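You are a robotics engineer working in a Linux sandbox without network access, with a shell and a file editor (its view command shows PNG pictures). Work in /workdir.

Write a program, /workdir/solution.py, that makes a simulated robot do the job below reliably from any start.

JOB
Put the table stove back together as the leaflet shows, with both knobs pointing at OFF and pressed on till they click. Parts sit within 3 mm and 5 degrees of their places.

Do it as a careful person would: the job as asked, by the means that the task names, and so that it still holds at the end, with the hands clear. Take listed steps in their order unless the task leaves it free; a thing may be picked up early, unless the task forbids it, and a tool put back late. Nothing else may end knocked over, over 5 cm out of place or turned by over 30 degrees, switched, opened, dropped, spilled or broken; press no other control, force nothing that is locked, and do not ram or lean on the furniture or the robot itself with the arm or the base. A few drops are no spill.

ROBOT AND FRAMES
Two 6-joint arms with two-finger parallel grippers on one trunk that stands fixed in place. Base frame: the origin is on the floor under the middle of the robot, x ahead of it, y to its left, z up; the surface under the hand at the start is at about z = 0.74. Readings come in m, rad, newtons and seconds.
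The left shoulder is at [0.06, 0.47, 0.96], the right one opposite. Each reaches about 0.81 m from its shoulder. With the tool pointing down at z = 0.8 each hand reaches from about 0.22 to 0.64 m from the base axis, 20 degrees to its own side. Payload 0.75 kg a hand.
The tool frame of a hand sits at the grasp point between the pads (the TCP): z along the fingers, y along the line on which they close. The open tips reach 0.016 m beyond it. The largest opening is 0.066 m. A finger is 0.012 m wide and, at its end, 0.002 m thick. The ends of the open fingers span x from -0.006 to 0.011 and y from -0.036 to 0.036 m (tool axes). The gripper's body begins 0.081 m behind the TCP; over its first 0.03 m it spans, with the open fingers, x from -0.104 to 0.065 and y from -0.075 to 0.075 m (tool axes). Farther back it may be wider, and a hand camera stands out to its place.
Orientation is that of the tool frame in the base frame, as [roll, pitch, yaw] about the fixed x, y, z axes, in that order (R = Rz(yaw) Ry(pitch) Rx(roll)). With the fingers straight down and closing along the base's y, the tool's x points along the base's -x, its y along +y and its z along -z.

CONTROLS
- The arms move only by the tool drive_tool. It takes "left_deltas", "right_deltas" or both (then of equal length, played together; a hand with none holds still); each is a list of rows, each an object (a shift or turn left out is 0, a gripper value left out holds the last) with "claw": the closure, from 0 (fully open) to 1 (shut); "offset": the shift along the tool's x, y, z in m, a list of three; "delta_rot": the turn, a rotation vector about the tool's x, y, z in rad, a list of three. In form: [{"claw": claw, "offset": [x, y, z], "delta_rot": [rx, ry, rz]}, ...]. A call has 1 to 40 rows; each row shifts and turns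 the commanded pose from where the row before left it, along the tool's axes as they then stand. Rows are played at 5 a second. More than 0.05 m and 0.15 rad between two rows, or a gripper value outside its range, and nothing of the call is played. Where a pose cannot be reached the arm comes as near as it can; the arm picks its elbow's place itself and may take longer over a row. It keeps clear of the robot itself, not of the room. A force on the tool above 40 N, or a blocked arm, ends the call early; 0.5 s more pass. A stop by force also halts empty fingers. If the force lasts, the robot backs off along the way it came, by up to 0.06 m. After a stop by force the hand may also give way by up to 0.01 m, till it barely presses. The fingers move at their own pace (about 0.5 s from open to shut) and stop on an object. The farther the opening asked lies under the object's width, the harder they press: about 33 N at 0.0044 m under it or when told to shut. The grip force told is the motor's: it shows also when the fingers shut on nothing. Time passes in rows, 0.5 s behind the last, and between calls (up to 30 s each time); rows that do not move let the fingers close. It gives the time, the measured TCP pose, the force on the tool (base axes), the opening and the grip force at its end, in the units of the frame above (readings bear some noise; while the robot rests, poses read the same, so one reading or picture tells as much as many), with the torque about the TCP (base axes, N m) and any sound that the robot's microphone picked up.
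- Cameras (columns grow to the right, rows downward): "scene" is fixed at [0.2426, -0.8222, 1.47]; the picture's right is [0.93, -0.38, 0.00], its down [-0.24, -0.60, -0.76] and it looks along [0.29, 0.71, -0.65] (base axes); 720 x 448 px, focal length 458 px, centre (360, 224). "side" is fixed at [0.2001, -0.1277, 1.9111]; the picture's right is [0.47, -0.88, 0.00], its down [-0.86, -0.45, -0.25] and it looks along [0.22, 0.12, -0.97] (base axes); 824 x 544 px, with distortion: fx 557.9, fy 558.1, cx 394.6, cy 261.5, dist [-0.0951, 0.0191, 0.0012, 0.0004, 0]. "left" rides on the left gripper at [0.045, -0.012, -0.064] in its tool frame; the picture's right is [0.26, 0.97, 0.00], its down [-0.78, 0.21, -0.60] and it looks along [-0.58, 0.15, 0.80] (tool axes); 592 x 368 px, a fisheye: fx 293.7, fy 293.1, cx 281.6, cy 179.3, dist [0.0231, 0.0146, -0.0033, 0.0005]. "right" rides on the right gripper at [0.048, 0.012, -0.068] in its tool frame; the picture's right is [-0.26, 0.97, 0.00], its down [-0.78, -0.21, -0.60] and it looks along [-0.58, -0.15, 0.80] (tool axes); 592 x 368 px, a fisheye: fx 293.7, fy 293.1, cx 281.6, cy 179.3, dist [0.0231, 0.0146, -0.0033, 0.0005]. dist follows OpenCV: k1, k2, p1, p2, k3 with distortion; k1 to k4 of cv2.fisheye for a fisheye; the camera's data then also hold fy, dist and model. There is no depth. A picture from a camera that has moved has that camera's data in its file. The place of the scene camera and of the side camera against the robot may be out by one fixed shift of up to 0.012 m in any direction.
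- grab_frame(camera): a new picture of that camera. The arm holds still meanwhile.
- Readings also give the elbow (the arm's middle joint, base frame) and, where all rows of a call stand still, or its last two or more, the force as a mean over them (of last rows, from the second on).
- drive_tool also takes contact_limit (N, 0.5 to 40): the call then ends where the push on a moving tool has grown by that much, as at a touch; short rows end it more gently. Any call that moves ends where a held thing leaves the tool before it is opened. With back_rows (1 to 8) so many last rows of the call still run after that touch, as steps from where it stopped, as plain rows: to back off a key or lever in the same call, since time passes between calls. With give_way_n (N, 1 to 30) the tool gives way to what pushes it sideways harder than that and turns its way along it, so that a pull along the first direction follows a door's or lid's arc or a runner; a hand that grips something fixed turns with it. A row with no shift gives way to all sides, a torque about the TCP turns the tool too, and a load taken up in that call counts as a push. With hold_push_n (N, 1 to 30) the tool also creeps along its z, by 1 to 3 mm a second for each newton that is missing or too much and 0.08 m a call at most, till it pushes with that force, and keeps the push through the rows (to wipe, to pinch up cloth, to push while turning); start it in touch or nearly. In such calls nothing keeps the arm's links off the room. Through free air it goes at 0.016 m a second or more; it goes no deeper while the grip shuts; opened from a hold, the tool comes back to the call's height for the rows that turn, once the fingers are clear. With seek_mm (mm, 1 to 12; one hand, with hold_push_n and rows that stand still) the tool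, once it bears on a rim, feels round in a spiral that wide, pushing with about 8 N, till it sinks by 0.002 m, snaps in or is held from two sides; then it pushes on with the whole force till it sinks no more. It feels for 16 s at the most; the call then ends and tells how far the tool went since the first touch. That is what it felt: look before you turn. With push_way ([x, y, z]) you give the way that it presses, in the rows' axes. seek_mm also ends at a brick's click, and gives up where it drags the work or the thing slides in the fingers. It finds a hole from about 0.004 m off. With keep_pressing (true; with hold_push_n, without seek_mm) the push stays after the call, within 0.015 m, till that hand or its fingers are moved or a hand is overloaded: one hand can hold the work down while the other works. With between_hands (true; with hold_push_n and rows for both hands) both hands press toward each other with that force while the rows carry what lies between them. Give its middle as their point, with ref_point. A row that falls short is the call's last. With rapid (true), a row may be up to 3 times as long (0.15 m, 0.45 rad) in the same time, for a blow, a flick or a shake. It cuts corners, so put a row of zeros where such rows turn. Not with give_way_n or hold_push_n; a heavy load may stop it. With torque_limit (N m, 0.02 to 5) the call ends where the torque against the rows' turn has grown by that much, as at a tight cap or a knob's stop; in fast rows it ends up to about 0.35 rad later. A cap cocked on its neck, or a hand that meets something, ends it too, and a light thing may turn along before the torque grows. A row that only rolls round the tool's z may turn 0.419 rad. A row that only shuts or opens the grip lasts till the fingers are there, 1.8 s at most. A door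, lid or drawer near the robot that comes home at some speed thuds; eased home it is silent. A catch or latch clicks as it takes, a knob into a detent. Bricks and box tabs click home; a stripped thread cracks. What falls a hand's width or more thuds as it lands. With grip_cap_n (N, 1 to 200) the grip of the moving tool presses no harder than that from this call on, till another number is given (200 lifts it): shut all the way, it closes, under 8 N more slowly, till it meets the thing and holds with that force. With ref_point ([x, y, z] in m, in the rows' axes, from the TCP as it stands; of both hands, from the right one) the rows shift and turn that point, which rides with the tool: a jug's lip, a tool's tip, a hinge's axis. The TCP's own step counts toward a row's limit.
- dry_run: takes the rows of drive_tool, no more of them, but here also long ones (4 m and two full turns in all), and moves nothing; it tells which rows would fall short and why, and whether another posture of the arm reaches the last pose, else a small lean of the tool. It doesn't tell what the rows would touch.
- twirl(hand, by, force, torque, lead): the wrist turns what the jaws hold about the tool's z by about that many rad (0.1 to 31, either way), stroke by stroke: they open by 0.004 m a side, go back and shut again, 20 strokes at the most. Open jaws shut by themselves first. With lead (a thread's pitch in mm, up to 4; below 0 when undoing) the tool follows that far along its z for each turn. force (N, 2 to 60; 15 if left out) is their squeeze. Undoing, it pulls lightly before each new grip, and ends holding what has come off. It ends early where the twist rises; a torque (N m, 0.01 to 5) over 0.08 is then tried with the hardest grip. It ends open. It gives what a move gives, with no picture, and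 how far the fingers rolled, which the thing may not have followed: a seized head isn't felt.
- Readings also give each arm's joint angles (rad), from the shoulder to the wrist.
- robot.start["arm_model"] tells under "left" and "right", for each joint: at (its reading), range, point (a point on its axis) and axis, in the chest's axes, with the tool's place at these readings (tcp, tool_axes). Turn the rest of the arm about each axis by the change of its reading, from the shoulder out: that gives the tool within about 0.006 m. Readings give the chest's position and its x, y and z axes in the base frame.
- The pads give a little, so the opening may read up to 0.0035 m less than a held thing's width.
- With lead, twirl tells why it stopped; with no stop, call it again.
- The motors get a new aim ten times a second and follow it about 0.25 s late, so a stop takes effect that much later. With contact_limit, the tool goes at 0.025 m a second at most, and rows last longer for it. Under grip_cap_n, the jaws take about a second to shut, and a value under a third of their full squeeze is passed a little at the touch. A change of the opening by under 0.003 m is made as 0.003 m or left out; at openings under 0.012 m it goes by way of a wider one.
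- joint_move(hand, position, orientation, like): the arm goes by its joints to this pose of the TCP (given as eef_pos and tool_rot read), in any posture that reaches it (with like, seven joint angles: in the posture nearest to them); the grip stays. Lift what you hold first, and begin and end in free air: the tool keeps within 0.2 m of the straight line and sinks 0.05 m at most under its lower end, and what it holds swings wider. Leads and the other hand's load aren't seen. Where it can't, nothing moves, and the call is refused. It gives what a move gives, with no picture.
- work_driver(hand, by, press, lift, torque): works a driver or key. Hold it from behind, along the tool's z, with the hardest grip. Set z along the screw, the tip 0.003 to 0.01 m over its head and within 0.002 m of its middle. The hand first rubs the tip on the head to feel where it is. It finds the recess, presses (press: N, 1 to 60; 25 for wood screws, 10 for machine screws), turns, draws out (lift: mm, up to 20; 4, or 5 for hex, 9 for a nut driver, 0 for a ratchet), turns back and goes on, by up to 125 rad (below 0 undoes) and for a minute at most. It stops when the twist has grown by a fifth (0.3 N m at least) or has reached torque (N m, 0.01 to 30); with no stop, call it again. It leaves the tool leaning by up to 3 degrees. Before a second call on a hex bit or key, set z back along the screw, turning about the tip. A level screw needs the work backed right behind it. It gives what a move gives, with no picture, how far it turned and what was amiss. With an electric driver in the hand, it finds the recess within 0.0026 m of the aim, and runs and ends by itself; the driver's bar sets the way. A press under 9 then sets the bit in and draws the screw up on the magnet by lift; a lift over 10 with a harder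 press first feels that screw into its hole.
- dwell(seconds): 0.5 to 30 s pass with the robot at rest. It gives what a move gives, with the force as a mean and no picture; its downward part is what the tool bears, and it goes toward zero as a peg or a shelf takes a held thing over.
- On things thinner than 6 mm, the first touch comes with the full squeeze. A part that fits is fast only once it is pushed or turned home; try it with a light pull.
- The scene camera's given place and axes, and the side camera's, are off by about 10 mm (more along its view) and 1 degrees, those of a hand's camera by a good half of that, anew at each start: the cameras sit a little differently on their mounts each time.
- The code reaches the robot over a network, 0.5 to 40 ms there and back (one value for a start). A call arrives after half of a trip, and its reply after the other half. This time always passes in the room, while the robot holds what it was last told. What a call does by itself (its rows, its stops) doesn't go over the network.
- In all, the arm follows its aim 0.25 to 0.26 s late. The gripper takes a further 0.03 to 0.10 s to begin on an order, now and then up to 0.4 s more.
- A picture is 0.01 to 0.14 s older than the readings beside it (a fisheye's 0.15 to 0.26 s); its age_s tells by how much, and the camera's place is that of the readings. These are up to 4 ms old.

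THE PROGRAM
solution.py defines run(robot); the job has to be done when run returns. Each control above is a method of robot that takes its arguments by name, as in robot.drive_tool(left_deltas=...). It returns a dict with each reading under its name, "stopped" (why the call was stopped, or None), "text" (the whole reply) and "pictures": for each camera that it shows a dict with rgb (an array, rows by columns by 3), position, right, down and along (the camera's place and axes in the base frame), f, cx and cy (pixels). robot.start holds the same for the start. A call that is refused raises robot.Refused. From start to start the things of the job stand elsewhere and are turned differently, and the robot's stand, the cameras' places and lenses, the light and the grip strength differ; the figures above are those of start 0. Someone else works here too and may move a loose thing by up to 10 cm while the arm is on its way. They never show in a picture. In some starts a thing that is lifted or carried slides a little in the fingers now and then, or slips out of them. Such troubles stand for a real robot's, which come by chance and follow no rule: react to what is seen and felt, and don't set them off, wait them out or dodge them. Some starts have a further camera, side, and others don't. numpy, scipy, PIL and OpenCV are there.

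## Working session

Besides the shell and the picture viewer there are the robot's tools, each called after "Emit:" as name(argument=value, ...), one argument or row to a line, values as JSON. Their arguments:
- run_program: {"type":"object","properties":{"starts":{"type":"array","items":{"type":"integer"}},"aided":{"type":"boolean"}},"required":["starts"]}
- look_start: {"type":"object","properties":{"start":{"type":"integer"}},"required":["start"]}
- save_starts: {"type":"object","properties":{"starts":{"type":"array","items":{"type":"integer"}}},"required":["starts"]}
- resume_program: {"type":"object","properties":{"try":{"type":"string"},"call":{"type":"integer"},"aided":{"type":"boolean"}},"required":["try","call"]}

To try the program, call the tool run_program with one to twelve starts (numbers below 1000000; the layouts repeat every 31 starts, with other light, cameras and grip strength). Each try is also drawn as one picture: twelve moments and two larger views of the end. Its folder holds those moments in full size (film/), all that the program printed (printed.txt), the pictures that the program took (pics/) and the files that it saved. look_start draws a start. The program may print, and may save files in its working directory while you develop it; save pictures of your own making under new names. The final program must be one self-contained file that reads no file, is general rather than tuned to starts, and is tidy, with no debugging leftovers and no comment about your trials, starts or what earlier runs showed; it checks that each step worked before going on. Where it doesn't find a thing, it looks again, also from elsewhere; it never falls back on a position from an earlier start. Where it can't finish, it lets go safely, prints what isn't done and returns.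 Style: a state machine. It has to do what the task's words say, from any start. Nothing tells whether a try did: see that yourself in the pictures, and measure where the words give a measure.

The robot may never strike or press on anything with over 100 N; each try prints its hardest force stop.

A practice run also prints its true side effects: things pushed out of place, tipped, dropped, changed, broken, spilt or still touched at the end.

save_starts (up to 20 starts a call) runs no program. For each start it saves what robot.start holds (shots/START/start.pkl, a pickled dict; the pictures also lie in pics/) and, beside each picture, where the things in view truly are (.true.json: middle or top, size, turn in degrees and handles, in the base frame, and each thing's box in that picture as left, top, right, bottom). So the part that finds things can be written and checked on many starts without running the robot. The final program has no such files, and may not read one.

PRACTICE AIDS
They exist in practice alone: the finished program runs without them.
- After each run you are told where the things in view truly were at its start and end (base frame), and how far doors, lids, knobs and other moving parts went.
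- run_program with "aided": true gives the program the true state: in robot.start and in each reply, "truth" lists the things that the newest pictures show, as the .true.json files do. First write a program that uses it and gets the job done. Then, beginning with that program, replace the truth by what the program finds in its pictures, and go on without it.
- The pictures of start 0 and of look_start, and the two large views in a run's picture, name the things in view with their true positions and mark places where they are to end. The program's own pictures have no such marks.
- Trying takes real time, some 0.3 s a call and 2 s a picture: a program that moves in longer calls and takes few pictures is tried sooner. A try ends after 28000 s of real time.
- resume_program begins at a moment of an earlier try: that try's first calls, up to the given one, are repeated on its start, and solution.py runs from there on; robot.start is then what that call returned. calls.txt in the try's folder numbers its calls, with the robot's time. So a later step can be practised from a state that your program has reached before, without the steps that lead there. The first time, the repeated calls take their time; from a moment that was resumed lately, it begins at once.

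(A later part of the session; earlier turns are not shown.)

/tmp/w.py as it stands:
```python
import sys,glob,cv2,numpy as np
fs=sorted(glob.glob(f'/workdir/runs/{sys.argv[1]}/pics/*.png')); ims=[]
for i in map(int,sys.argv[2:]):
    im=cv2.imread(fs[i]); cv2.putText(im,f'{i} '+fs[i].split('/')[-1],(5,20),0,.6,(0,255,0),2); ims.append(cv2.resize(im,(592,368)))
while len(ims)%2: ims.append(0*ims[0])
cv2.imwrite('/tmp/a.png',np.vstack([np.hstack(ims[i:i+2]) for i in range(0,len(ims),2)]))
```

View /workdir/runs/059_start169/film.png

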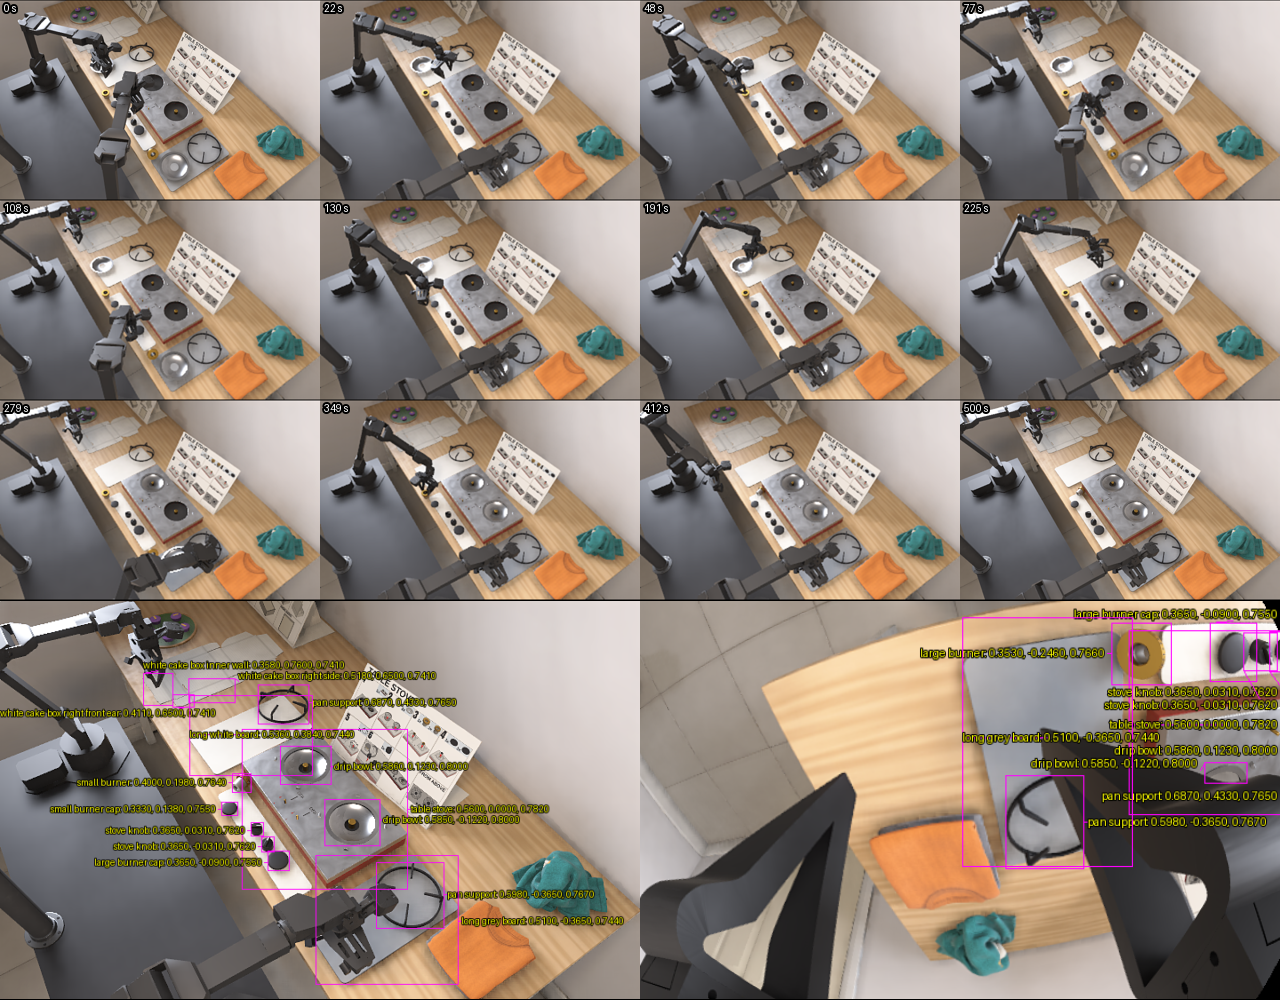

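```bash
cd /workdir; python /tmp/w.py 059_start169 -1 -2 -3 -4; cat dev/p6_room.py
```

```text
# ---------------------------------------------------------------------------
# The room: what stands where, and ways for the hands that keep clear of it
# ---------------------------------------------------------------------------

BODY_POINTS = np.array([(x, y, z) for z in (-81, -111) for x in np.linspace(-104, 65, 8)
                        for y in np.linspace(-75, 75, 7) if z == -81 or abs(y) == 75 or x in (-104, 65)]
                       + [(x, y, z) for x, z in ((38, -72), (58, -57)) for y in (-25, 0, 25)]
                       + [(45 * math.cos(k), 45 * math.sin(k), z) for z in (-155, -200) for k in range(6)]) * MM
GAZE_START, GAZE = np.array([0.0475, 0, -0.0675]), unit(np.array([-0.5, 0, 0.87]))
BACK = pose([0, 0, -0.022])
SHUT_TIPS = np.concatenate([finger_corners(0, side, np.arange(16, 0, -0.25) * MM).reshape(-1, 3) for side in (1, -1)])
# Ways through the air, low ones first: the least height, and the wrist's reach halfway (None: by the hand's home)
WAYS = [*itertools.product((0, 0.85, 0.86, 0.875, 0.89, 0.905, 0.92, 0.96, 1.0), (0.7, 0.53, 0.45)),
        (0.92, None), (1.0, None), (1.05, None)]
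# Free spots on the left half of the stove: to stand a lying part up, and to turn an upturned one over
STANDS, TURNING_STANDS = [(-0.1, 0.19), (-0.1, 0.125)], [(-0.072, 0.17), (-0.072, 0.125)]


def finger_points(opening):
    depths = np.array([16, 10, 3, -5, -14, -24, -36, -50, -64]) * MM
    return np.concatenate([finger_corners(opening, side, depths).reshape(-1, 3) for side in (1, -1)])


def hand_points(opening):
    return np.vstack([BODY_POINTS, finger_points(opening)])


def carried(tools, points):
    """The points as each of the tool poses carries them."""
    return points @ tools[..., :3, :3].swapaxes(-1, -2) + tools[..., None, :3, 3]


def distance_to(frame, points, low, high, radius=None):
    """How far the points are from a box, or from a cylinder between two heights; below 0 inside it."""
    local = apply(inverse(frame), points)
    if radius is None:
        beyond = np.maximum(np.array(low) - local, local - np.array(high))
    else:
        beyond = np.stack([np.hypot(local[..., 0], local[..., 1]) - radius,
                           np.maximum(low - local[..., 2], local[..., 2] - high)], -1)
    return np.linalg.norm(np.maximum(beyond, 0), axis=-1) + np.minimum(beyond.max(-1), 0)


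def room_in_bowl(points):
    """How far points in a seated bowl's frame are from its floor, its wall and the jet in its middle."""
    (floor, narrow), (height, wide), _ = BOWL_WALL
    slope = math.atan2(height - floor, wide - narrow)
    above, out = points[..., 2] - floor, np.hypot(points[..., 0], points[..., 1])
    return np.min([above, above * math.cos(slope) - (out - narrow) * math.sin(slope), out - 0.01], 0)


def shortage(value, wanted, least):
    """A cost: 0 from the wanted value on, 1 at the least that will do, and very high below that."""
    share = np.maximum(wanted - value, 0) / (wanted - least)
    return share ** 2 + 100 * np.maximum(share - 1, 0)


def pokes(arm, point):
    """Tool poses that bring the lowest corner of the shut fingers to the point."""
    x, y, _ = point - SHOULDERS[arm.name]
    tools = np.array([pose(axes=tool_axes(math.atan2(y, x) + heading, lean))
                      for heading in span(45 * DEG, 15 * DEG) for lean in np.arange(0, 56, 5) * DEG])
    tips = carried(tools, SHUT_TIPS)
    tools[:, :3, 3] = point - tips[range(len(tools)), tips[..., 2].argmin(1)]
    return tools


def driven_to(tools, seat, way):
    """How far along the way, from its seat, the shut fingers inside a bowl make it stand at least."""
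    points = carried(tools, SHUT_TIPS) - seat[:3, 3]
    radii = np.interp(points[..., 2], *BOWL_WALL.T, right=1)
    return (points @ way - np.sqrt(np.maximum(radii ** 2 - (points @ np.cross(UP, way)) ** 2, 0))).max(-1)


class Plan:
    """The arm for a part, its tool in the part's frame, and that frame where it is taken and where it goes."""

    def __init__(self, cost, arm, kind, grasp, start, goal, final):
        self.cost, self.arm = cost, arm
        self.take, self.hold, self.give = kind.takes[grasp], kind.holds[grasp], kind.gives[grasp]
        self.start, self.goal, self.final = start, goal, final
        self.mouth = STOVE_Z + kind.mouth if final else goal[2, 3]


class Room:
    def __init__(self):
        self.stove, self.stove_known = pose([0.58, 0, STOVE_Z]), False
        self.parts = parts_in_order()

    def move_stove(self, stove):
        """The stove stands elsewhere now, and the parts in their seats with it."""
        for part in self.parts:
            if part.seated:
                part.place = stove @ inverse(self.stove) @ part.place
        self.stove = stove

    def gaps(self, points, ignored=None, into_wells=False):
        """How far sets of points stay from the stove, its leaflet, the robot's deck and the parts."""
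        half = apply(inverse(self.stove), points)
        half[..., 1] = abs(half[..., 1])
        from_well = half - np.array([*WELLS['left'], 0]) * MM
        hollow = room_in_bowl(from_well - BOWL.seat * UP) if into_wells else -math.inf
        gaps = [np.maximum(distance_to(self.stove, points, (-0.131, -0.236, -0.1), (0.131, 0.236, 0)), hollow),
                distance_to(self.stove, points, (0.16, -0.23, -0.1), (0.5, 0.23, 0.2)),
                distance_to(pose(np.array([*LUG, 0]) * MM), abs(from_well), 0, 0.007, 0.008),
                distance_to(pose(np.array([*SPINDLES['left'], 0]) * MM), half, 0, 0.016, 0.004),
                distance_to(pose(), points, (-1, -1, 0), (0.18, 1, 0.835))]
        for part in self.parts:
            if part.place is not None and part is not ignored:
                gap = distance_to(part.place, points, 0, part.kind.height, part.kind.radius)
                gaps.append(np.maximum(gap, hollow) if part.kind is BOWL and part.seated else gap)
        return np.min([gap.min(-1) for gap in gaps], 0)

    def clearance(self, points, ignored=None):
        """The same with the boards, and with what may lie on the table beyond them."""
        beyond = abs(apply(inverse(self.stove), points)[..., 1]) - 0.52
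        floor = BOARD_Z + np.clip(beyond, 0, 0.045)
        return np.minimum(self.gaps(points, ignored), (points[..., 2] - floor).min(-1))

    def gaze(self, arm, aim, heading, lean, distance):
        """A safe pose near the wished one from which the hand's camera looks at the aim."""
        turns, leans = span(60 * DEG, 15 * DEG), np.arange(-10, 61, 5) * DEG
        wishes = np.array(list(itertools.product(turns, leans, (0, 0.03, 0.07))))
        tools = np.array([pose(aim, tool_axes(heading + turn, tilt)) @ pose(-GAZE_START - (distance + farther) * GAZE)
                          for turn, tilt, farther in wishes])
        costs = (abs(wishes - [0, lean, 0]) @ [1, 2, 5] + 3 * shortage(arm.freedom(tools), 0.25, 0.03)
                 + 3 * shortage(self.clearance(carried(tools, hand_points(FULL_OPENING))), 0.045, 0.025))
        return tools[costs.argmin()] if costs.min() < 8 else None

    def route(self, arm, target, load):
        """The joint angles to pass on the first of the ways to the target that keeps hand and load clear."""
        points = np.vstack([hand_points(arm.opening), load])
        ends = np.array([arm.tool, target])
        at_ends = self.clearance(carried(ends, points))
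        best, most = None, 0.002
        for height, reach in WAYS:
            first, last = (arm.drawn_in(shifted(end, max(height - end[2, 3], 0) * UP), max(norm(arm.wrist(end)), 0.595))
                           for end in ends)
            halfway = arm.tool_at(arm.joints_for(np.array([first, last])).mean(0))
            if reach is None:
                middle = [arm.home]
            else:
                middle = [arm.drawn_in(halfway, reach)] if norm(arm.wrist(halfway)) > reach else []
            stops = np.clip(arm.joints_for(np.array([first, *middle, last, target])), JOINT_LOW, JOINT_HIGH)
            tools = np.array([arm.tool_at(a + share * (b - a)) for a, b in zip([arm.joints, *stops], stops)
                              for share in np.linspace(0, 1, 2 + int(abs(b - a).max() / 0.04))])
            from_ends = np.linalg.norm(tools[:, None, :3, 3] - ends[:, :3, 3], axis=2)
            unavoidable = (at_ends - 0.003 + 0.25 * from_ends).min(1)
            rooms = self.clearance(carried(tools, points))
            room = rooms[rooms < unavoidable].min(initial=0.02)
            if room >= 0.02:
                return stops
            if room > most:
                best, most = stops, room + 0.002
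        return best

    def hand_cost(self, arm, tools, part):
        """How awkward the tool poses are for the arm, and how near its body comes to things."""
        joints = arm.joints_for(tools)
        return (shortage(arm.freedom(tools), 0.4, 0.0) + shortage(arm.freedom(tools @ BACK), 0.3, 0.0)
                + 0.1 * abs(joints[..., 3]) + 0.04 * abs(joints[..., 5])
                + shortage(self.clearance(carried(tools, BODY_POINTS), part), 0.03, 0.002))

    def take_cost(self, arm, part, starts):
        """The cost of each grasp on the part, for each of the frames by which it may be taken."""
        kind = part.kind
        tools = starts @ kind.takes[:, None]
        fingers = carried(tools, finger_points(kind.opening))
        floor = apply(part.place, kind.hull)[:, 2].min()
        return (self.hand_cost(arm, tools, part) + shortage(self.gaps(fingers, part, True), 0.012, -0.002)
                + shortage(fingers[..., 2].min(-1) - floor, 0.002, -0.001) + 2 * starts[:, 2, 1] ** 2)

    def way_out(self, part):
        """The first shift of a part in hand: up, and, where it has fallen into a bowl, from under the burner's head."""
        for burner in self.parts:
            if burner.seated and burner.kind.family == 'burner' and part.kind is not SUPPORT:
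                apart = (apply(part.place, part.kind.middle) - burner.place[:3, 3]) * [1, 1, 0]
                under = burner.kind.radius + part.kind.radius + 0.003 - norm(apart)
                if 0 < under < 0.02:
                    return 0.012 * UP + under * unit(apart)
        return 0.012 * UP

    def push(self, arm, part, offset):
        """The way in which to push a bowl that is so far off its seat, and the tool's pose at the end of the push."""
        seat, pushes = part.seat(self.stove), []
        for turn in span(45 * DEG, 15 * DEG):
            way = rot_z(turn) @ unit(-offset)
            tools = pokes(arm, seat[:3, 3] + 0.055 * way + 0.014 * UP)
            tools[:, :3, 3] -= driven_to(tools, seat, way)[:, None] * way
            costs = (self.hand_cost(arm, tools, part) + shortage(arm.freedom(pose(-0.012 * way) @ tools), 0.1, 0.0)
                     + 4 * turn ** 2 + 700 * abs(driven_to(pose(0.001 * UP) @ tools, seat, way)))
            pushes.append((costs.min(), way, tools[costs.argmin()]))
        cost, way, tool = min(pushes, key=lambda push: push[0])
        note(f'  push cost {cost:.1f} lean {tilt_of(-tool)/DEG:.0f} way', way[:2] * 10)  #dbg
        return (way, tool) if cost < 8 else None

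    def goals(self, part):
        """The frames in which the part may be set down, with their costs: its seat, or a free spot on the stove."""
        seats = part.seat(self.stove) @ (TURNS_BETWEEN_LUGS if part.kind is BOWL else part.kind.turns)
        goals = [(seats, 0, True)]
        if part.kind in BURNERS.values():
            goals += [(seats @ pose(rise * UP), 100 * rise, True) for rise in (0.009, 0.017)]
        if part.kind in CAPS.values():
            goals += [(seats @ pose(tilt * part.kind.radius * UP, rot_y(-tilt)), 15 * tilt, True)
                      for tilt in (5 * DEG, 10 * DEG)]
        if tilt_of(part.start()) > (38 if part.kind in CAPS.values() else 120) * DEG:
            goals = self.stands(part, TURNING_STANDS, [math.pi], 4)
            for tilt in part.kind.righted:
                goals += self.stands(part, TURNING_STANDS, [tilt, -tilt], tilt)
        elif tilt_of(part.start()) > 35 * DEG:
            goals += self.stands(part, STANDS, [0], 0.5)
        return goals

    def stands(self, part, spots, tilts, cost):
        """The free spots on the part's side of the stove as goals, at which it is tilted in one of these ways."""
        kind, goals = part.kind, []
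        for x, y in spots:
            stand = self.stove @ pose([x, y if part.side == 'left' else -y, 0])
            if self.gaps(apply(stand, kind.hull) + 0.03 * UP, part) > 0.02:
                frames = [stand @ ALL_TURNS @ kind.resting(np.zeros(3), rot_y(tilt)) for tilt in tilts]
                goals.append((np.concatenate(frames), cost + 3 * (0.19 - y), False))
        return goals

    def plan(self, arms, part, near=None):
        """The best way to take the part and set it down: unlike those that failed, and with a tool pose like near."""
        kind, plans = part.kind, []
        starts = part.start() @ kind.turns

        def unlike(tool):
            return np.linalg.norm((starts @ kind.takes[:, None] - tool)[..., :3, :3], axis=(2, 3))

        liking = (sum(np.maximum(1 - unlike(tool), 0) for _, tool in part.failures[-3:])
                  + (0 if near is None else 0.3 * unlike(near)))
        for arm in arms:
            takes = self.take_cost(arm, part, starts) + (0 if arm.name == part.side else 0.3)
            for goals, extra, final in self.goals(part) if takes.min() < 5 else ():
                gives = self.hand_cost(arm, goals @ kind.gives[:, None], part)
                costs = takes + (kind.costs * (1 if final else 0.3) + gives.min(1) + extra)[:, None]
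                costs = np.where(costs < 8, costs + liking, math.inf)
                k, turn = np.unravel_index(costs.argmin(), costs.shape)
                plans.append(Plan(costs[k, turn], arm, kind, k, starts[turn], goals[gives[k].argmin()], final))
        return min((plan for plan in plans if plan.cost < math.inf), key=lambda plan: plan.cost, default=None)
```

View /tmp/a.png

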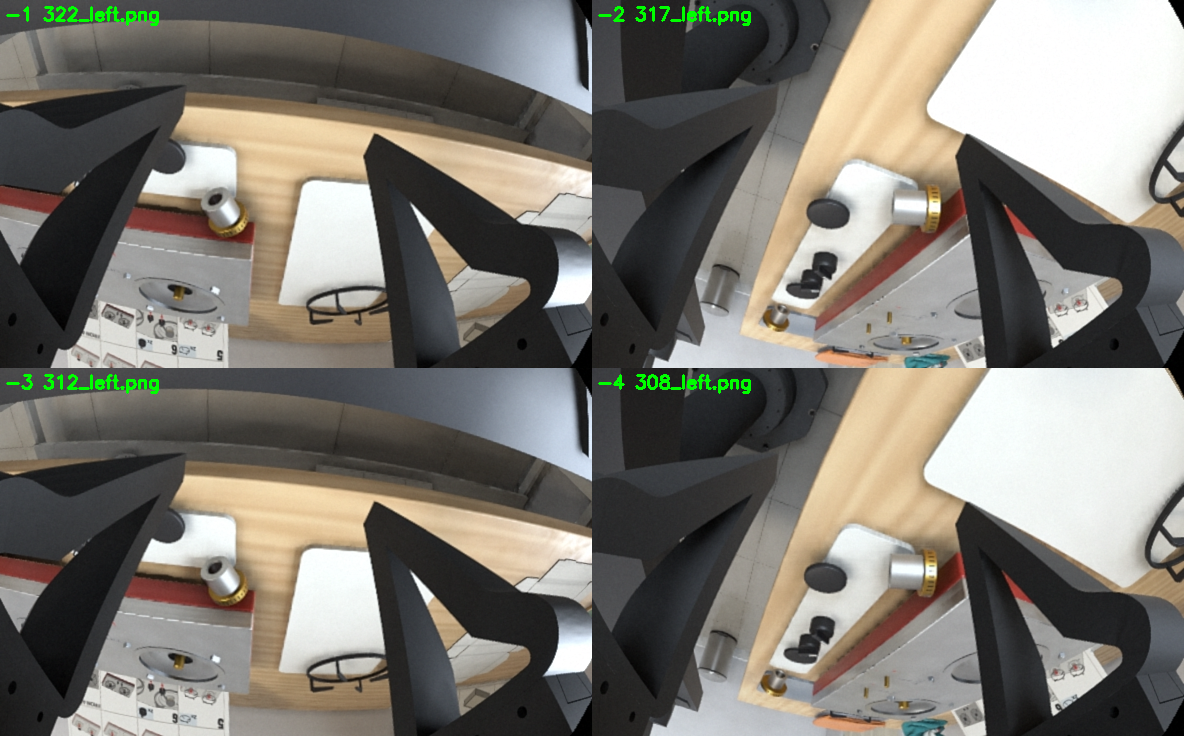

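```bash
cd /workdir; cat dev/p4_things.py
```

```text
# ---------------------------------------------------------------------------
# The stove and its parts. The stove's frame lies in the middle of its top,
# x pointing to OFF; a part's frame lies in the middle of its foot.
# ---------------------------------------------------------------------------

TABLE_Z, BOARD_Z, STOVE_Z = 0.740, 0.748, 0.808
STOVE_CORNERS = np.array([(-130, -235, 0), (130, -235, 0), (130, 235, 0), (-130, 235, 0)]) * MM
WELLS = {'left': (25.2, 122.4), 'right': (25.2, -122.4)}
SPINDLES = {'left': (-96.8, 33.1), 'right': (-96.8, -33.1)}
JET_RADII = {'left': 7.1, 'right': 9.1}
BOWL_WALL = np.array([(2, 45), (14, 58.5), (18.6, 62)]) * MM  # heights and radii of its inside
LUG = (64.5, 64.5)  # four lugs stand round each well, on its diagonals


def stove_shape(filled=()):
    """filled names the sides whose well has got its bowl."""
    shape = Shape()
    shape.mark(STOVE_CORNERS[:, :2] / MM, 0, (14, 24, 14, 24), ANY)
    for side, (x, y) in SPINDLES.items():
        shape.mark([(-78, y - 1.2), (-55.4, y - 1.2), (-55.4, y + 1.2), (-78, y + 1.2)], 0, (5, 1, 5, 1), DARK)
        shape.cylinder(2.7, 0, 15.1, 6, BRASS, centre=(x, y), ends=(1,))
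        shape.cylinder(JET_RADII[side], -12, 2, 14, BRASS, fillet=1.5, centre=WELLS[side], ends=(1,))
        if side not in filled:
            shape.circle(66.55, -0.45, 48, 1, DARK, DARK, centre=WELLS[side])
    return shape


def jet_shape(side):
    shape = Shape()
    shape.cylinder(JET_RADII[side], -12, 2, 24, BRASS, fillet=1.5, ends=(1,))
    return shape


def bowl_shape():
    shape = Shape()
    shape.circle(75, 18.6, 72, 1, ANY, ANY)
    shape.circle(63.6, 18.6, 56, 1, ANY, ANY, wall=-1)
    shape.circle(20.7, 2, 28, 1, ANY, ANY, wall=-1)
    shape.screens = [(np.zeros(2), 0.075, 0.016, 0.0186), (np.zeros(2), 0.055, 0, 0.016)]
    return shape


def burner_shape(radius):
    shape = Shape()
    shape.cylinder(radius, 30, 41, 40, BRASS, fillet=0.2)
    shape.cylinder(17, 0, 30, 24, ANY, ends=(-1,), fillet=1)
    shape.circle(13.45, 41, 20, 1, ANY, wall=-1)
    shape.paint(BRASS, [((radius + 13.45) / 2, 41, 1), (radius, 35.5, 0), ((radius + 17) / 2, 30, -1)])
    return shape


def cap_shape(radius, rim=BLACK):
    shape = Shape()
    shape.cylinder(radius, 6.5, 14, 48, rim, LIGHT, fillet=2, ends=(1,))
    shape.circle(radius, 6.5, 48, -1, rim, fillet=2)
    shape.paint(DARK, [(radius - 3, 14, 1), (radius, 10, 0), (radius - 3, 6.5, -1)])
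    return shape


def support_shape():
    shape = Shape()
    for facing, z in ((1, 7.1), (-1, 0)):
        shape.circle(87, z, 56, facing, DARK)
        shape.circle(82.1, z, 56, facing, DARK, wall=-1)
    corners = [(37.4, 31.8), (80.9, 26), (80.9, 9), (86.8, 9), (86.8, 34), (83, 38), (37.4, 37)]
    for k in range(4):
        shape.plate(corners, (6, 3, 0, 4, 0, 7, 1), 4.7, k * math.pi / 2, DARK)
    return shape


def pointer_shape():
    shape = Shape()
    shape.mark([(2.5, -1.5), (15, -1.5), (15, 1.5), (2.5, 1.5)], 29, (6, 3, 6, 3), LIGHT)
    return shape


def knob_shape():
    shape = pointer_shape()
    shape.circle(17, 0.5, 36, -1, DARK, fillet=0.5)
    shape.cylinder(17, 0, 18, 36, DARK, fillet=1.5, ends=(1,))
    shape.coarse, shape.most_tilt = len(shape.table), 0.02
    shape.circle(17, 16.3, 36, 1, NONE, DARK)
    for end in (1, -1):
        shape.line((15.3 * end, -3.5, 29), (15.3 * end, 3.5, 29), 4, UP, (end, 0, 0), DARK, fillet=1)
    shape.paint(DARK, [(12, 18, 1), (17, 9, 0)])
    return shape


PAD = np.array([4.5, 0, 12]) * MM
ALL_TURNS = np.array([pose(axes=rot_z(k * DEG)) for k in range(0, 360, 10)])
TURNS_BETWEEN_LUGS = np.array([pose(axes=rot_z(k * DEG)) for k in range(0, 360, 10) if abs(k % 90 - 45) > 10])


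def tool_axes(heading, lean=0.0, roll=0.0):
    """Fingers down, leaning toward the heading, with the camera under the leaning hand."""
    return rot_z(heading) @ rot_y(-lean) @ rot_x(roll) @ np.diag([-1.0, 1.0, -1.0])


def grasp_at(point, heading, lean, roll=0.0):
    """The tool's pose with its pads at the point."""
    axes = tool_axes(heading, lean, roll)
    return pose(np.array(point) * MM - axes @ PAD, axes)


def leaning_grasps(most, point_at, headings=(0,), least=0):
    """Grasps (the tool as the part is taken, carried and set down, and a cost) that lean more and more."""
    grasps = []
    for heading, lean in itertools.product(headings, np.arange(least, most + 1, 5) * DEG):
        grasp = grasp_at(point_at(abs(lean)), heading, lean)
        grasps.append((grasp, grasp, grasp, 0.3 * abs(lean) + 0.6 * lean ** 2 + 5 * (lean < 0)))
    return grasps


def upturned_grasps(height):
    """Grasps on the rim of a part that lies upside down, with the camera under the leaning hand or over it."""
    grasps = []
    for lean in span(60 * DEG, 5 * DEG):
        point = 0, 0, 1 + 4 * math.cos(lean) + 5 * abs(math.sin(lean))
        grasp = pose([0, 0, height * MM], rot_y(math.pi)) @ grasp_at(point, 0, lean)
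        grasps.append((grasp, grasp, grasp, 0.6 * lean ** 2))
    return grasps


def bowl_grasps():
    """One finger deep inside the wall and one under the flange: the bowl hangs between three points."""
    grasps = []
    for side, take, give in itertools.product((1, -1), (25, 30), (30, 35, 40)):
        stages = ((-60 - 0.04 * take, 9.1 + 0.1 * take, take), (-59.7, 13.4, 52.5), (-61, 13.5, give))
        tools = [grasp_at((0, y, z), (1 - side) * math.pi / 2, 0, side * roll * DEG) for y, z, roll in stages]
        grasps.append((*tools, 0.02 * (take - 25) + 0.02 * abs(give - 35)))
    return grasps


class Kind:
    """What is known of a kind of part (sizes in mm).

    profile: the radii and heights of its hull. tilts: the ways in which it rests, in degrees.
    repeat: the turn about its axis that leaves it the same, 0 where it is round.
    widths: the openings at which it is held. opening: the opening with which the hand goes over it.
    mouth, seat: the heights of its foot over the stove where it first meets it and where it is home.
    righted: the tilts at which it may be let go, to fall upright or at least on its side."""

    def __init__(self, name, shape, profile, tilts, repeat, grasps, widths, opening, mouth, seat, righted=()):
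        self.name, self.family, self.shape, self.profile = name, name.split()[-1], shape, np.array(profile) * MM
        self.radius, self.height = self.profile.max(0)
        self.hull = np.array([rot_z(k * math.pi / 6) @ [r, 0, z] for r, z in self.profile for k in range(12)])
        self.middle = self.height / 2 * UP
        self.tilts, self.repeat = np.array(tilts) * DEG, repeat * DEG
        self.turns = ALL_TURNS[::repeat // 10 or 1]
        self.takes, self.holds, self.gives, self.costs = (np.array(column) for column in zip(*grasps))
        self.widths, self.opening = np.array(widths) * MM, opening * MM
        self.mouth, self.seat, self.righted = mouth * MM, seat * MM, np.array(righted) * DEG

    def resting(self, spot, axes):
        """The part's frame when it rests so turned, its middle over a spot on a level face."""
        place = pose(spot - axes @ self.middle * [1, 1, 0], axes)
        return shifted(place, -(self.hull @ axes[2]).min() * UP)

    def postures(self, spot, slants=None):
        """The part over a spot, at each of the slants (a heading and a tilt) or else in all the ways that it rests."""
        slants = slants or [(heading, tilt) for tilt in self.tilts
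                            for heading in np.arange(0, 360, 20 if 0 < tilt < 3 else 360) * DEG]
        yaws = np.arange(0, self.repeat, 15 * DEG) if self.repeat else [0]
        return [self.resting(spot, rot_z(way) @ rot_y(tilt) @ rot_z(yaw)) for way, tilt in slants for yaw in yaws]


def burner_kind(size, radius):
    lying = math.atan2(30, radius - 17) / DEG
    return Kind(size + ' burner', burner_shape(radius), [(17, 0), (radius, 30), (radius, 41)],
                (0, 16, lying - 14, lying, 180), 0, leaning_grasps(90, lambda lean: (0, 0, 35.5)) + upturned_grasps(41),
                (2 * radius - 4, 2 * radius + 1.5), 66, 2.5, -23, (lying,))


def cap_kind(size, radius):
    return Kind(size + ' cap', cap_shape(radius), [(12, 0), (radius, 6.5), (radius, 14)],
                (0, math.atan2(6.5, radius - 11) / DEG), 0,
                leaning_grasps(65, lambda lean: (0, 0, 7 + 4 * math.cos(lean) + 5 * math.sin(lean)), least=-60)
                + upturned_grasps(14), (2 * radius - 4, 2 * radius + 1.5), min(2 * radius + 10, 66), 17.8, 11,
                (55, 65, 72))


BOWL = Kind('drip bowl', bowl_shape(), [(45, 0), (75, 16.6), (75, 18.6)], (0,), 0,
            bowl_grasps(), (0.6, 15), 22, 10, -16.6)
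BURNERS = {'left': burner_kind('small', 23), 'right': burner_kind('large', 29)}
CAPS = {'left': cap_kind('small', 23), 'right': cap_kind('large', 29)}
CAP_OVER = pose([0, 0, 0.0205], rot_y(math.pi))
SUPPORT = Kind('pan support', support_shape(), [(87, 0), (87, 38)], (0,), 90,
               leaning_grasps(60, lambda lean: (-48, 0, 33)), (2.5, 7), 26, 8, 0)
KNOB = Kind('knob', knob_shape(), [(17, 0), (17, 29)], (0,), 360,
            leaning_grasps(45, lambda lean: (0, 0, 22.3 + 4 * math.cos(lean) + 5 * math.sin(lean)), (0, math.pi)),
            (6, 11), 26, 16, 1.5)


class Part:
    """A part, the side on which it belongs, and its place in the room (None while that is unknown)."""

    def __init__(self, kind, side):
        self.kind, self.side = kind, side
        self.place, self.score, self.last_seen = None, 0, None
        self.seated, self.clicked, self.centred = False, False, kind is not BOWL
        self.tries, self.failures, self.pushes = 0, [], []

    def __str__(self):
        return f'{self.side} {self.kind.name}'

    def start(self):
        """The part's frame for a grasp: level if it is nearly so, and, if it is round, with a level y axis."""
        axes = self.place[:3, :3]
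        tilted = norm(axes[:2, 2]) > math.sin(7 * DEG)
        if self.kind.radius < 0.04 and not tilted:
            axes = swing(axes[:, 2], np.sign(axes[2, 2]) * UP) @ axes
        if not self.kind.repeat:
            axes = swing(UP, axes[:, 2]) @ rot_z(math.atan2(axes[1, 2], axes[0, 2]) if tilted else 0)
        top = self.kind.height * UP
        return pose(apply(self.place, top) - axes @ top, axes)

    def seat(self, stove):
        x, y = (SPINDLES if self.kind is KNOB else WELLS)[self.side]
        return stove @ pose((x * MM, y * MM, self.kind.seat), rot_z(45 * DEG if self.kind is SUPPORT else 0))

    def sits(self, stove, slack=0.0045):
        """Whether the part, as last seen, is in its seat."""
        if self.place is None:
            return False
        seen = inverse(self.seat(stove)) @ self.place
        off = apply(seen, self.kind.height * UP) - self.kind.height * UP
        turned = abs(wrap(yaw_of(seen), self.kind.repeat)) if self.kind.repeat else 0
        return (norm(off[:2]) < slack and abs(off[2]) < 0.0048 and turned < 4.5 * DEG
                and tilt_of(seen) < (2.5 if self.kind.radius > 0.04 else 8) * DEG)

    def judge(self, stove):
        """Settles whether the part is seated. A pan support that is slightly off may be standing on a lug."""
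        slack = 0.0023 if self.kind is SUPPORT and self.tries < 3 else 0.0045
        self.seated = self.sits(stove, slack) and (self.clicked or self.kind is not KNOB)


def parts_in_order():
    steps = dict.fromkeys(WELLS, BOWL), BURNERS, CAPS, dict.fromkeys(WELLS, SUPPORT), dict.fromkeys(SPINDLES, KNOB)
    return [Part(kind, side) for step in steps for side, kind in step.items()]
```

```bash
cd /workdir/dev; cat t_lib.py; cat t_plan.py | head -60; cat p7_find.py
```

```text
import sys,pickle,time,os
for f in ('p1_geom','p2_shape','p3_view','p4_things','p5_arm','p6_room','p7_find'): exec(open(f'/workdir/dev/{f}.py').read())
sys.path.insert(0,'/workdir'); sys.path.insert(0,'/workdir/dev'); os.chdir('/workdir')
from summ2 import truth
from sheet import sheet
from dbg import draw,crop
np.set_printoptions(suppress=True,precision=1,linewidth=170)
NAMES={'drip bowl':'drip bowl','small burner':'small burner','large burner':'large burner','small cap':'small burner cap','large cap':'large burner cap','pan support':'pan support','knob':'stove knob'}
def survey(s):
    d=pickle.load(open(f'runs/011_start{s}/survey.pkl','rb')); views=[]
    for n in ('left','right'):
        a=Arm.__new__(Arm); a.name=n; e,a.mount,a.told_mount=d['arms'][n]; a.set_errors(e)
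        for p,o in d['raw'][n][6:]: a.opening=o; views.append(a.view_of({'pictures':{n:p}}))
    return views,d['stove']
class FakeArm(Arm):
    def __init__(s,n,e=None):
        s.name=n; s.set_errors(np.zeros(17) if e is None else e); s.home=pose([0.3,SHOULDERS[n][1],1.03],tool_axes(0)); s.joints=s.joints_for(s.home); s.opening=.066
def true_place(t,kind,way=None):
    yaw=(t['yaw']+90)*DEG; ax=rot_z(yaw)
    if t['tilt']: ax=rot_z(yaw if way is None else way)@rot_y(t['tilt']*DEG)@(rot_z(yaw-way) if way is not None else np.eye(3))
    return pose(np.array(t['centre'])-ax@kind.middle,ax)
def true_room(s,way=None):
    T=truth(s); r=Room(); st=[t for t in T if t['name']=='table stove'][0]; r.stove=pose([*st['centre'][:2],STOVE_Z],rot_z((st['yaw']+90)*DEG))
    for p in r.parts:
        t=max((t for t in T if t['name']==NAMES[p.kind.name]),key=lambda t:t['centre'][1]*(1 if p.side=='left' else -1)); p.place=true_place(t,p.kind,way)
    return r
def lean_of(T): return math.acos(-T[2,2])/DEG
import glob
KINDS={k.name:k for k in (BOWL,*BURNERS.values(),*CAPS.values(),SUPPORT,KNOB)}
def load(run):
    d=f'/workdir/runs/{run}'; return pickle.load(open(d+'/log.pkl','rb'))
def getview(L,i):
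    e=L['pics'][i]; p=dict(e['pic']); p['rgb']=cv2.imdecode(p['rgb'],1); v=View(p,e['opening']); v.camera=e['camera']; v.mask_fingers(e['mount']); v.tool=e['camera']@inverse(e['mount']); v.index=i; return v
def true_parts(L,i):
    """(kind, place, tilt) in the program's frame for the things in picture i (tilt direction unknown)"""
    T=L['pics'][i]['truth'] or []; st=[t for e in L['pics'] if e['truth'] for t in e['truth'] if t['name']=='table stove'][0]
    W=L['stove']@inverse(pose([st['centre'][0]+.0005,st['centre'][1],STOVE_Z],rot_z((st['yaw']+90)*DEG))); inv={v:k for k,v in NAMES.items()}
    return [(KINDS[inv[t['name']]],apply(W,t['centre']),t) for t in T if t['name'] in inv]
exec(open('/workdir/dev/t_lib.py').read())
rng=np.random.default_rng(1)
for s in map(int,sys.argv[1:]):
    arms=[FakeArm(n,rng.normal(size=17)*ERROR_SIZES*.8) for n in ('left','right')]
    r=true_room(s); o=f'{s:2d}'; t0=time.time()
    for p in r.parts:
        pl=r.plan(arms,p)
        if pl and not pl.final:
            o+=f' [{pl.cost:.1f} {lean_of(pl.start@pl.take):.0f}>{lean_of(pl.goal@pl.give):.0f}]'; p.place=pl.goal; pl=r.plan(arms,p)
        o+=f' {pl.arm.name[0]}{pl.cost:.1f}/{lean_of(pl.goal@pl.give):.0f}' if pl else ' NONE'
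        if pl and pl.goal[2,3]>p.seat(r.stove)[2,3]+.001: o+=f'+{(pl.goal[2,3]-p.seat(r.stove)[2,3])*1000:.0f}'
        p.place=p.seat(r.stove)
    print(o,f'{time.time()-t0:.1f}s')


# ---------------------------------------------------------------------------
# Finding the stove, and the arms' errors from pictures of it
# ---------------------------------------------------------------------------

def search_stove(view, shape, guess, reach, turn):
    """The best fit of the stove within that reach and turn of a guess."""
    step = max(0.005, reach / 30)
    places = grid(guess, span(reach, step), span(reach, step), yaws=span(turn, 2.5 * DEG))
    outline = [column[::2] for column in shape.outline(view, guess)]
    starts = peaks(places, view.scan(outline, places, 4), 5, 0.012)
    fits = [fit([view], shape, place, 0.03, 0.07, (16, 12, 9, 7, 5, 3, 2, 2)) for place in starts]
    return max(fits, key=lambda found: found.met, default=Fit(guess))


def level_stove(views, shape, guesses):
    """The level stove, near one of the guesses, that suits the views best."""
    fits = [fit(views, shape, pose([*guess[:2, 3], STOVE_Z], rot_z(yaw_of(guess))), (0.01, 0.01, 0.0002),
                (0.0002, 0.0002, 0.03), (8, 6, 4, 3, 2)) for guess in guesses]
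    best = max(fits, key=lambda found: found.met * (found.quality > 0.55))
    return best.place if best.quality > 0.55 else guesses[0]


def calibrate(arms, sightings, stove):
    """Sets the arms' errors so that all sightings (arm, joints, stove from the camera, its information)
    agree on one level stove, and gives that stove."""
    size = len(ERROR_SIZES)
    state = np.concatenate([arm.errors for arm in arms] + [stove[:2, 3], [yaw_of(stove)]])
    stiffness = np.concatenate([1 / ERROR_SIZES ** 2 for _ in arms] + [np.zeros(3)])

    def adopt(values):
        for k, arm in enumerate(arms):
            arm.set_errors(values[k * size:(k + 1) * size])
        place = pose([*values[-3:-1], STOVE_Z], rot_z(values[-1]))
        return place, np.array([difference(place, arm.tool_at(joints) @ arm.mount @ seen)
                                for arm, joints, seen, _ in sightings])

    floor = np.diag([0.0004 ** 2] * 3 + [0.001 ** 2] * 3)
    weights = np.array([np.linalg.inv(0.5 * np.linalg.inv(sighting[3] + np.eye(6)) + floor) for sighting in sightings])
    trust = np.ones(len(sightings))
    for _ in range(5):
        misses = adopt(state)[1]
        gains = np.stack([adopt(state + 1e-6 * e)[1] - misses for e in np.eye(len(state))], -1) / 1e-6
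        weighted = gains.swapaxes(1, 2) @ weights * trust[:, None, None]
        state = state - np.linalg.solve((weighted @ gains).sum(0) + np.diag(stiffness + 1e-6),
                                        (weighted @ misses[..., None]).sum(0)[:, 0] + stiffness * state)
        stove, misses = adopt(state)
        squares = np.einsum('ni,nij,nj->n', misses, weights, misses)
        trust = 1 / (1 + squares / 40)
    return stove


# ---------------------------------------------------------------------------
# Finding the parts
# ---------------------------------------------------------------------------

def likely_places(views, shape, guesses, reach, step, rises=(0,)):
    """Places round the guesses, with their quick scores in the views."""
    places, scores = [], []
    for guess in guesses:
        places.append(grid(guess, span(reach, step), span(reach, step), rises))
        scores.append(np.zeros(len(places[-1])))
        for view in views:
            blur = min(max(round(0.6 * step * view.focal[0] / norm(guess[:3, 3] - view.camera[:3, 3])), 1.5), 4)
            outline = shape.outline(view, guess)
            outline = [column[::1 + len(column) // 70] for column in outline]
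            scores[-1] += np.maximum(view.scan(outline, places[-1], blur), 0) * view.tint(shape, places[-1])
    return np.concatenate(places), np.concatenate(scores)


def best_fit(views, shape, guesses, reach, step, rises=(0,), shift=0.004, turn=0.08):
    """The best fit of the shape within that reach of one of the guesses."""
    places, scores = likely_places(views, shape, guesses, reach, step, rises)
    each = len(places) // len(guesses)
    tops = [first + scores[first:first + each].argmax() for first in range(0, len(places), each)]
    tops = tops[:1] + sorted(tops[1:], key=lambda k: -scores[k])[:3]
    starts = list(places[tops]) + peaks(places, scores, 3, 2 * step)[1:]
    tilt = min(turn, shape.most_tilt)
    fits = [fit(views, shape, start, shift, (tilt, tilt, turn), (7, 5, 4, 3, 2, 2)) for start in starts]
    for found in fits:
        found.score *= np.mean([view.tint(shape, found.place[None]) for view in views])
    strains = [8 * abs(found.place[2, 3] - start[2, 3]) + 0.2 * norm(found.place[:3, 2] - start[:3, 2])
               for found, start in zip(fits, starts)]
    return fits[np.argmax([found.score - strain for found, strain in zip(fits, strains)])]


def ground(stove, point):
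    """The spot under a point, on the stove or else between table and board."""
    x, y, _ = apply(inverse(stove), point)
    return np.array([*point[:2], STOVE_Z if abs(x) < 0.13 and abs(y) < 0.235 else (TABLE_Z + BOARD_Z) / 2])


def over_well(stove, point):
    return any(norm(apply(inverse(stove), point)[:2] - np.array(well) * MM) < 0.06 for well in WELLS.values())


def seeing(views, kind, place):
    """The views that show most of a part at that place, the nearest first."""
    hull = apply(place, kind.hull)
    distances = [norm(view.camera[:3, 3] - place[:3, 3]) for view in views]
    return [views[k] for k in np.argsort(distances)
            if distances[k] < 0.42 and views[k].sees(views[k].project(hull)).mean() > 0.5][:3]


def sightings(views, kind, stove):
    """The fits of a kind of part on and round the stove, wherever the views may show one."""
    tile, found = 0.06, []
    spots = [ground(stove, place[:3, 3]) for place in grid(stove, span(0.6, tile), span(0.6, tile))]
    spots = [spot for spot in spots if min(norm((spot - shoulder)[:2]) for shoulder in SHOULDERS.values()) < 0.82
             and 0.18 < spot[0] and abs(apply(inverse(stove), spot)[1]) < 0.62]
    for view in views:
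        guesses = [pose(spot) for spot in spots if seeing([view], kind, pose(spot))]
        if not guesses:
            continue
        for seed in peaks(*likely_places([view], kind.shape, guesses, tile / 2, 0.004), 3, 1.2 * kind.radius):
            if all(norm((seed[:3, 3] - other.place[:3, 3])[:2]) > 0.012 or other.score < 0.6 for other in found):
                postures, around = kind.postures(seed[:3, 3]), 0.021 if len(kind.tilts) > 1 else 0.009
                first = best_fit([view], kind.shape, postures, around, 0.003, turn=0.15)
                if first.score > 0.4 and (kind.family != 'cap' or view.faces(first.place) > 0.3):
                    found.append(closer_fit(seeing(views, kind, first.place) or [view], kind, stove, first.place))
    return found


def closer_fit(views, kind, stove, guess):
    """The best fit of a part close to a guess, resting in whichever way."""
    spot, upturned = ground(stove, apply(guess, kind.middle)), kind.family == 'cap' and tilt_of(guess) > 90 * DEG
    guesses = [guess] + ([kind.resting(spot, rot_y(math.pi))] if upturned else kind.postures(spot))
    found = best_fit(views, kind.shape, guesses, 0.008, 0.002, (-0.003, 0.003), 0.005, 0.12)
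    if kind is SUPPORT:
        turned = [found.place @ pose(axes=rot_z(yaw)) for yaw in np.arange(0, kind.repeat, 2 * DEG)]
        found = max(found, best_fit(views, kind.shape, turned, 0, 0.002), key=lambda found: found.score)
    return found


def convinces(view, kind, found):
    """Whether the fit in a close view can be trusted. A knob has to show its pointer."""
    return found.score > 0.33 and found.quality > 0.5 and (
        kind is not KNOB or fit([view], pointer_shape(), found.place, 0.0005, 0.01, (2,)).met > 8)


def leaning_fit(views, kind, stove, point):
    """The best fit of a part that has fallen near the point and leans: a cap on anything, a wide part on the stove."""
    if kind.family == 'cap':
        headings, tilts, reach = np.arange(0, 360, 30) * DEG, np.array([15, 45, 60, 75]) * DEG, 0.1
    else:
        x, y, _ = apply(inverse(stove), point)
        point, outward = apply(stove, [x, math.copysign(0.27, y), 0]), yaw_of(stove) + math.copysign(90 * DEG, y)
        headings, tilts, reach = outward + span(45 * DEG, 15 * DEG), np.arange(15, 56, 5) * DEG, 0.04
    guesses = kind.postures(ground(stove, point), list(itertools.product(headings, tilts)))
    guesses = [guess for guess in guesses if max(view.faces(guess) for view in views) > 0.3]
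    return closer_fit(views, kind, stove, best_fit(views, kind.shape, guesses, reach, 0.004, turn=0.15).place)


def fit_in_bowl(views, kind, stove):
    """The best fit of a cap that lies in a bowl beside the burner, by the edges that it shows either way up.

    The bowl mirrors it, so its rim need not be darker than what is behind it."""
    guesses = []
    for well, heading in itertools.product(WELLS.values(), np.arange(0, 360, 10) * DEG):
        floor = apply(stove, [*np.array(well) * MM, BOWL.seat + BOWL_WALL[0, 0]])
        guesses += kind.postures(floor - (kind.radius + 0.017) * rot_z(heading)[:, 0], [(heading, 16 * DEG)])
    found = best_fit(views, cap_shape(kind.radius / MM, ANY), guesses @ CAP_OVER, 0.004, 0.002, (-0.003, 0), 0.002)
    found.place = found.place @ CAP_OVER
    return found


def side_up(view, kind, found):
    """The fit, but upside down for a cap that shows the rim of its spigot: a sharp edge on much of a circle."""
    if kind.family != 'cap' or tilt_of(found.place) > 90 * DEG:
        return found
    over, spokes = found.place @ CAP_OVER, np.array([rot_z(k * math.pi / 48)[:, 0] for k in range(96)])
    face = np.zeros(view.clear.shape, np.uint8)
    border = view.project(apply(over, (kind.radius - 0.0025) * spokes + 0.0065 * UP))
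    cv2.fillConvexPoly(face, np.rint(border).astype(np.int32), 1)
    shades = np.where(face & view.clear, np.log(view.image.mean(-1) + 10), np.nan).astype(np.float32)
    across = span(2, 0.5)
    rings = (11.7 + across[:, None, None]) * MM * spokes
    pixels = view.project(carried(grid(over, span(0.004, 0.0005), span(0.004, 0.0005)), rings.reshape(-1, 3)))
    arcs = cv2.remap(shades, pixels.astype(np.float32), None, cv2.INTER_LINEAR).reshape(-1, len(across), 12, 8).mean(-1)
    smooth = np.vander(across, 3)
    sharpness = np.nan_to_num((arcs - smooth @ np.linalg.pinv(smooth) @ arcs).std(1))
    note(f'  spigot {np.sort(sharpness)[:, 7].max() * 100:.2f}')  #dbg
    return fit([view], kind.shape, over, 0.002, 0.05, (3, 2)) if np.sort(sharpness)[:, 7].max() > 0.02 else found


def fit_in_hand(view, kind, tool, held):
    """The best fit of a held part, which may have slid down, swung or shifted along the pads since it was seen."""
    expected, best, most = tool @ inverse(held), None, -math.inf
    swings, turn = ((0,), 0.015) if kind.family in ('cap', 'knob') else ((0, -8, 8, -18, 18), 0.035)
    droops, shift, doubt = ((0, -5, 5), 0.002, 5) if kind is BOWL else ((0,), 0.0013, 10)
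    asides = {BOWL: (0, -5, 5, -10, 10), KNOB: (0, -4, 4)}.get(kind, (0,))
    for slide, swung, droop, aside in itertools.product((0, 3, 6, 10), swings, droops, asides):
        slip = pose(PAD + [aside * MM, 0, 0], rot_x(droop * DEG) @ rot_y(swung * DEG)) @ pose(-PAD)
        start = shifted(tool @ slip @ inverse(held), -slide * MM * UP)
        found = fit([view], kind.shape, start, shift, turn, (7, 5, 3, 2))
        step = difference(expected @ pose(kind.middle), found.place @ pose(kind.middle))
        worth = found.score - doubt * norm(step[:3]) - 0.25 * norm(step[3:5])
        if worth > most:
            best, most = found, worth
    return best


def bowl_offset(view, part, stove):
    """How far a bowl in its well is from the jet's axis, or None where the view does not show both."""
    def near(shape, place, rise, turn):
        return max((fit([view], shape, start, (0.003, 0.003, rise), turn, (5, 4, 3, 2, 2))
                    for start in grid(place, span(0.002, 0.002), span(0.002, 0.002))), key=lambda found: found.met)

    bowl = near(BOWL.shape, part.seat(stove), 0.0015, 0.002)
    jet = near(jet_shape(part.side), pose(bowl.place[:3, 3] - BOWL.seat * UP), 1e-5, 1e-5)
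    note(f'  bowl q{bowl.quality:.2f}/{bowl.met} jet q{jet.quality:.2f}/{jet.met}', (bowl.place[:3, 3] - jet.place[:3, 3])[:2] * 1000, (jet.place[:3, 3] + BOWL.seat * UP - part.seat(stove)[:3, 3]) * 1000, true_of(JOB[0], view, BOWL, part.seat(stove))); keep(view, BOWL, bowl.place, 'bowl')  #dbg
    if bowl.quality > 0.5 and jet.quality > 0.5 and jet.met > 7:
        return (bowl.place[:3, 3] - jet.place[:3, 3]) * [1, 1, 0]
    return None


def overlap(kind, place, other):
    """Whether a part of that kind at that place would stand where another part stands."""
    if other.place is None or other.seated and kind.family != other.kind.family:
        return False
    apart = norm((apply(place, kind.middle) - apply(other.place, other.kind.middle))[:2])
    if SUPPORT in (kind, other.kind) and min(kind.radius, other.kind.radius) < 0.04:
        return False
    return apart < 0.7 * (kind.radius + other.kind.radius)
```

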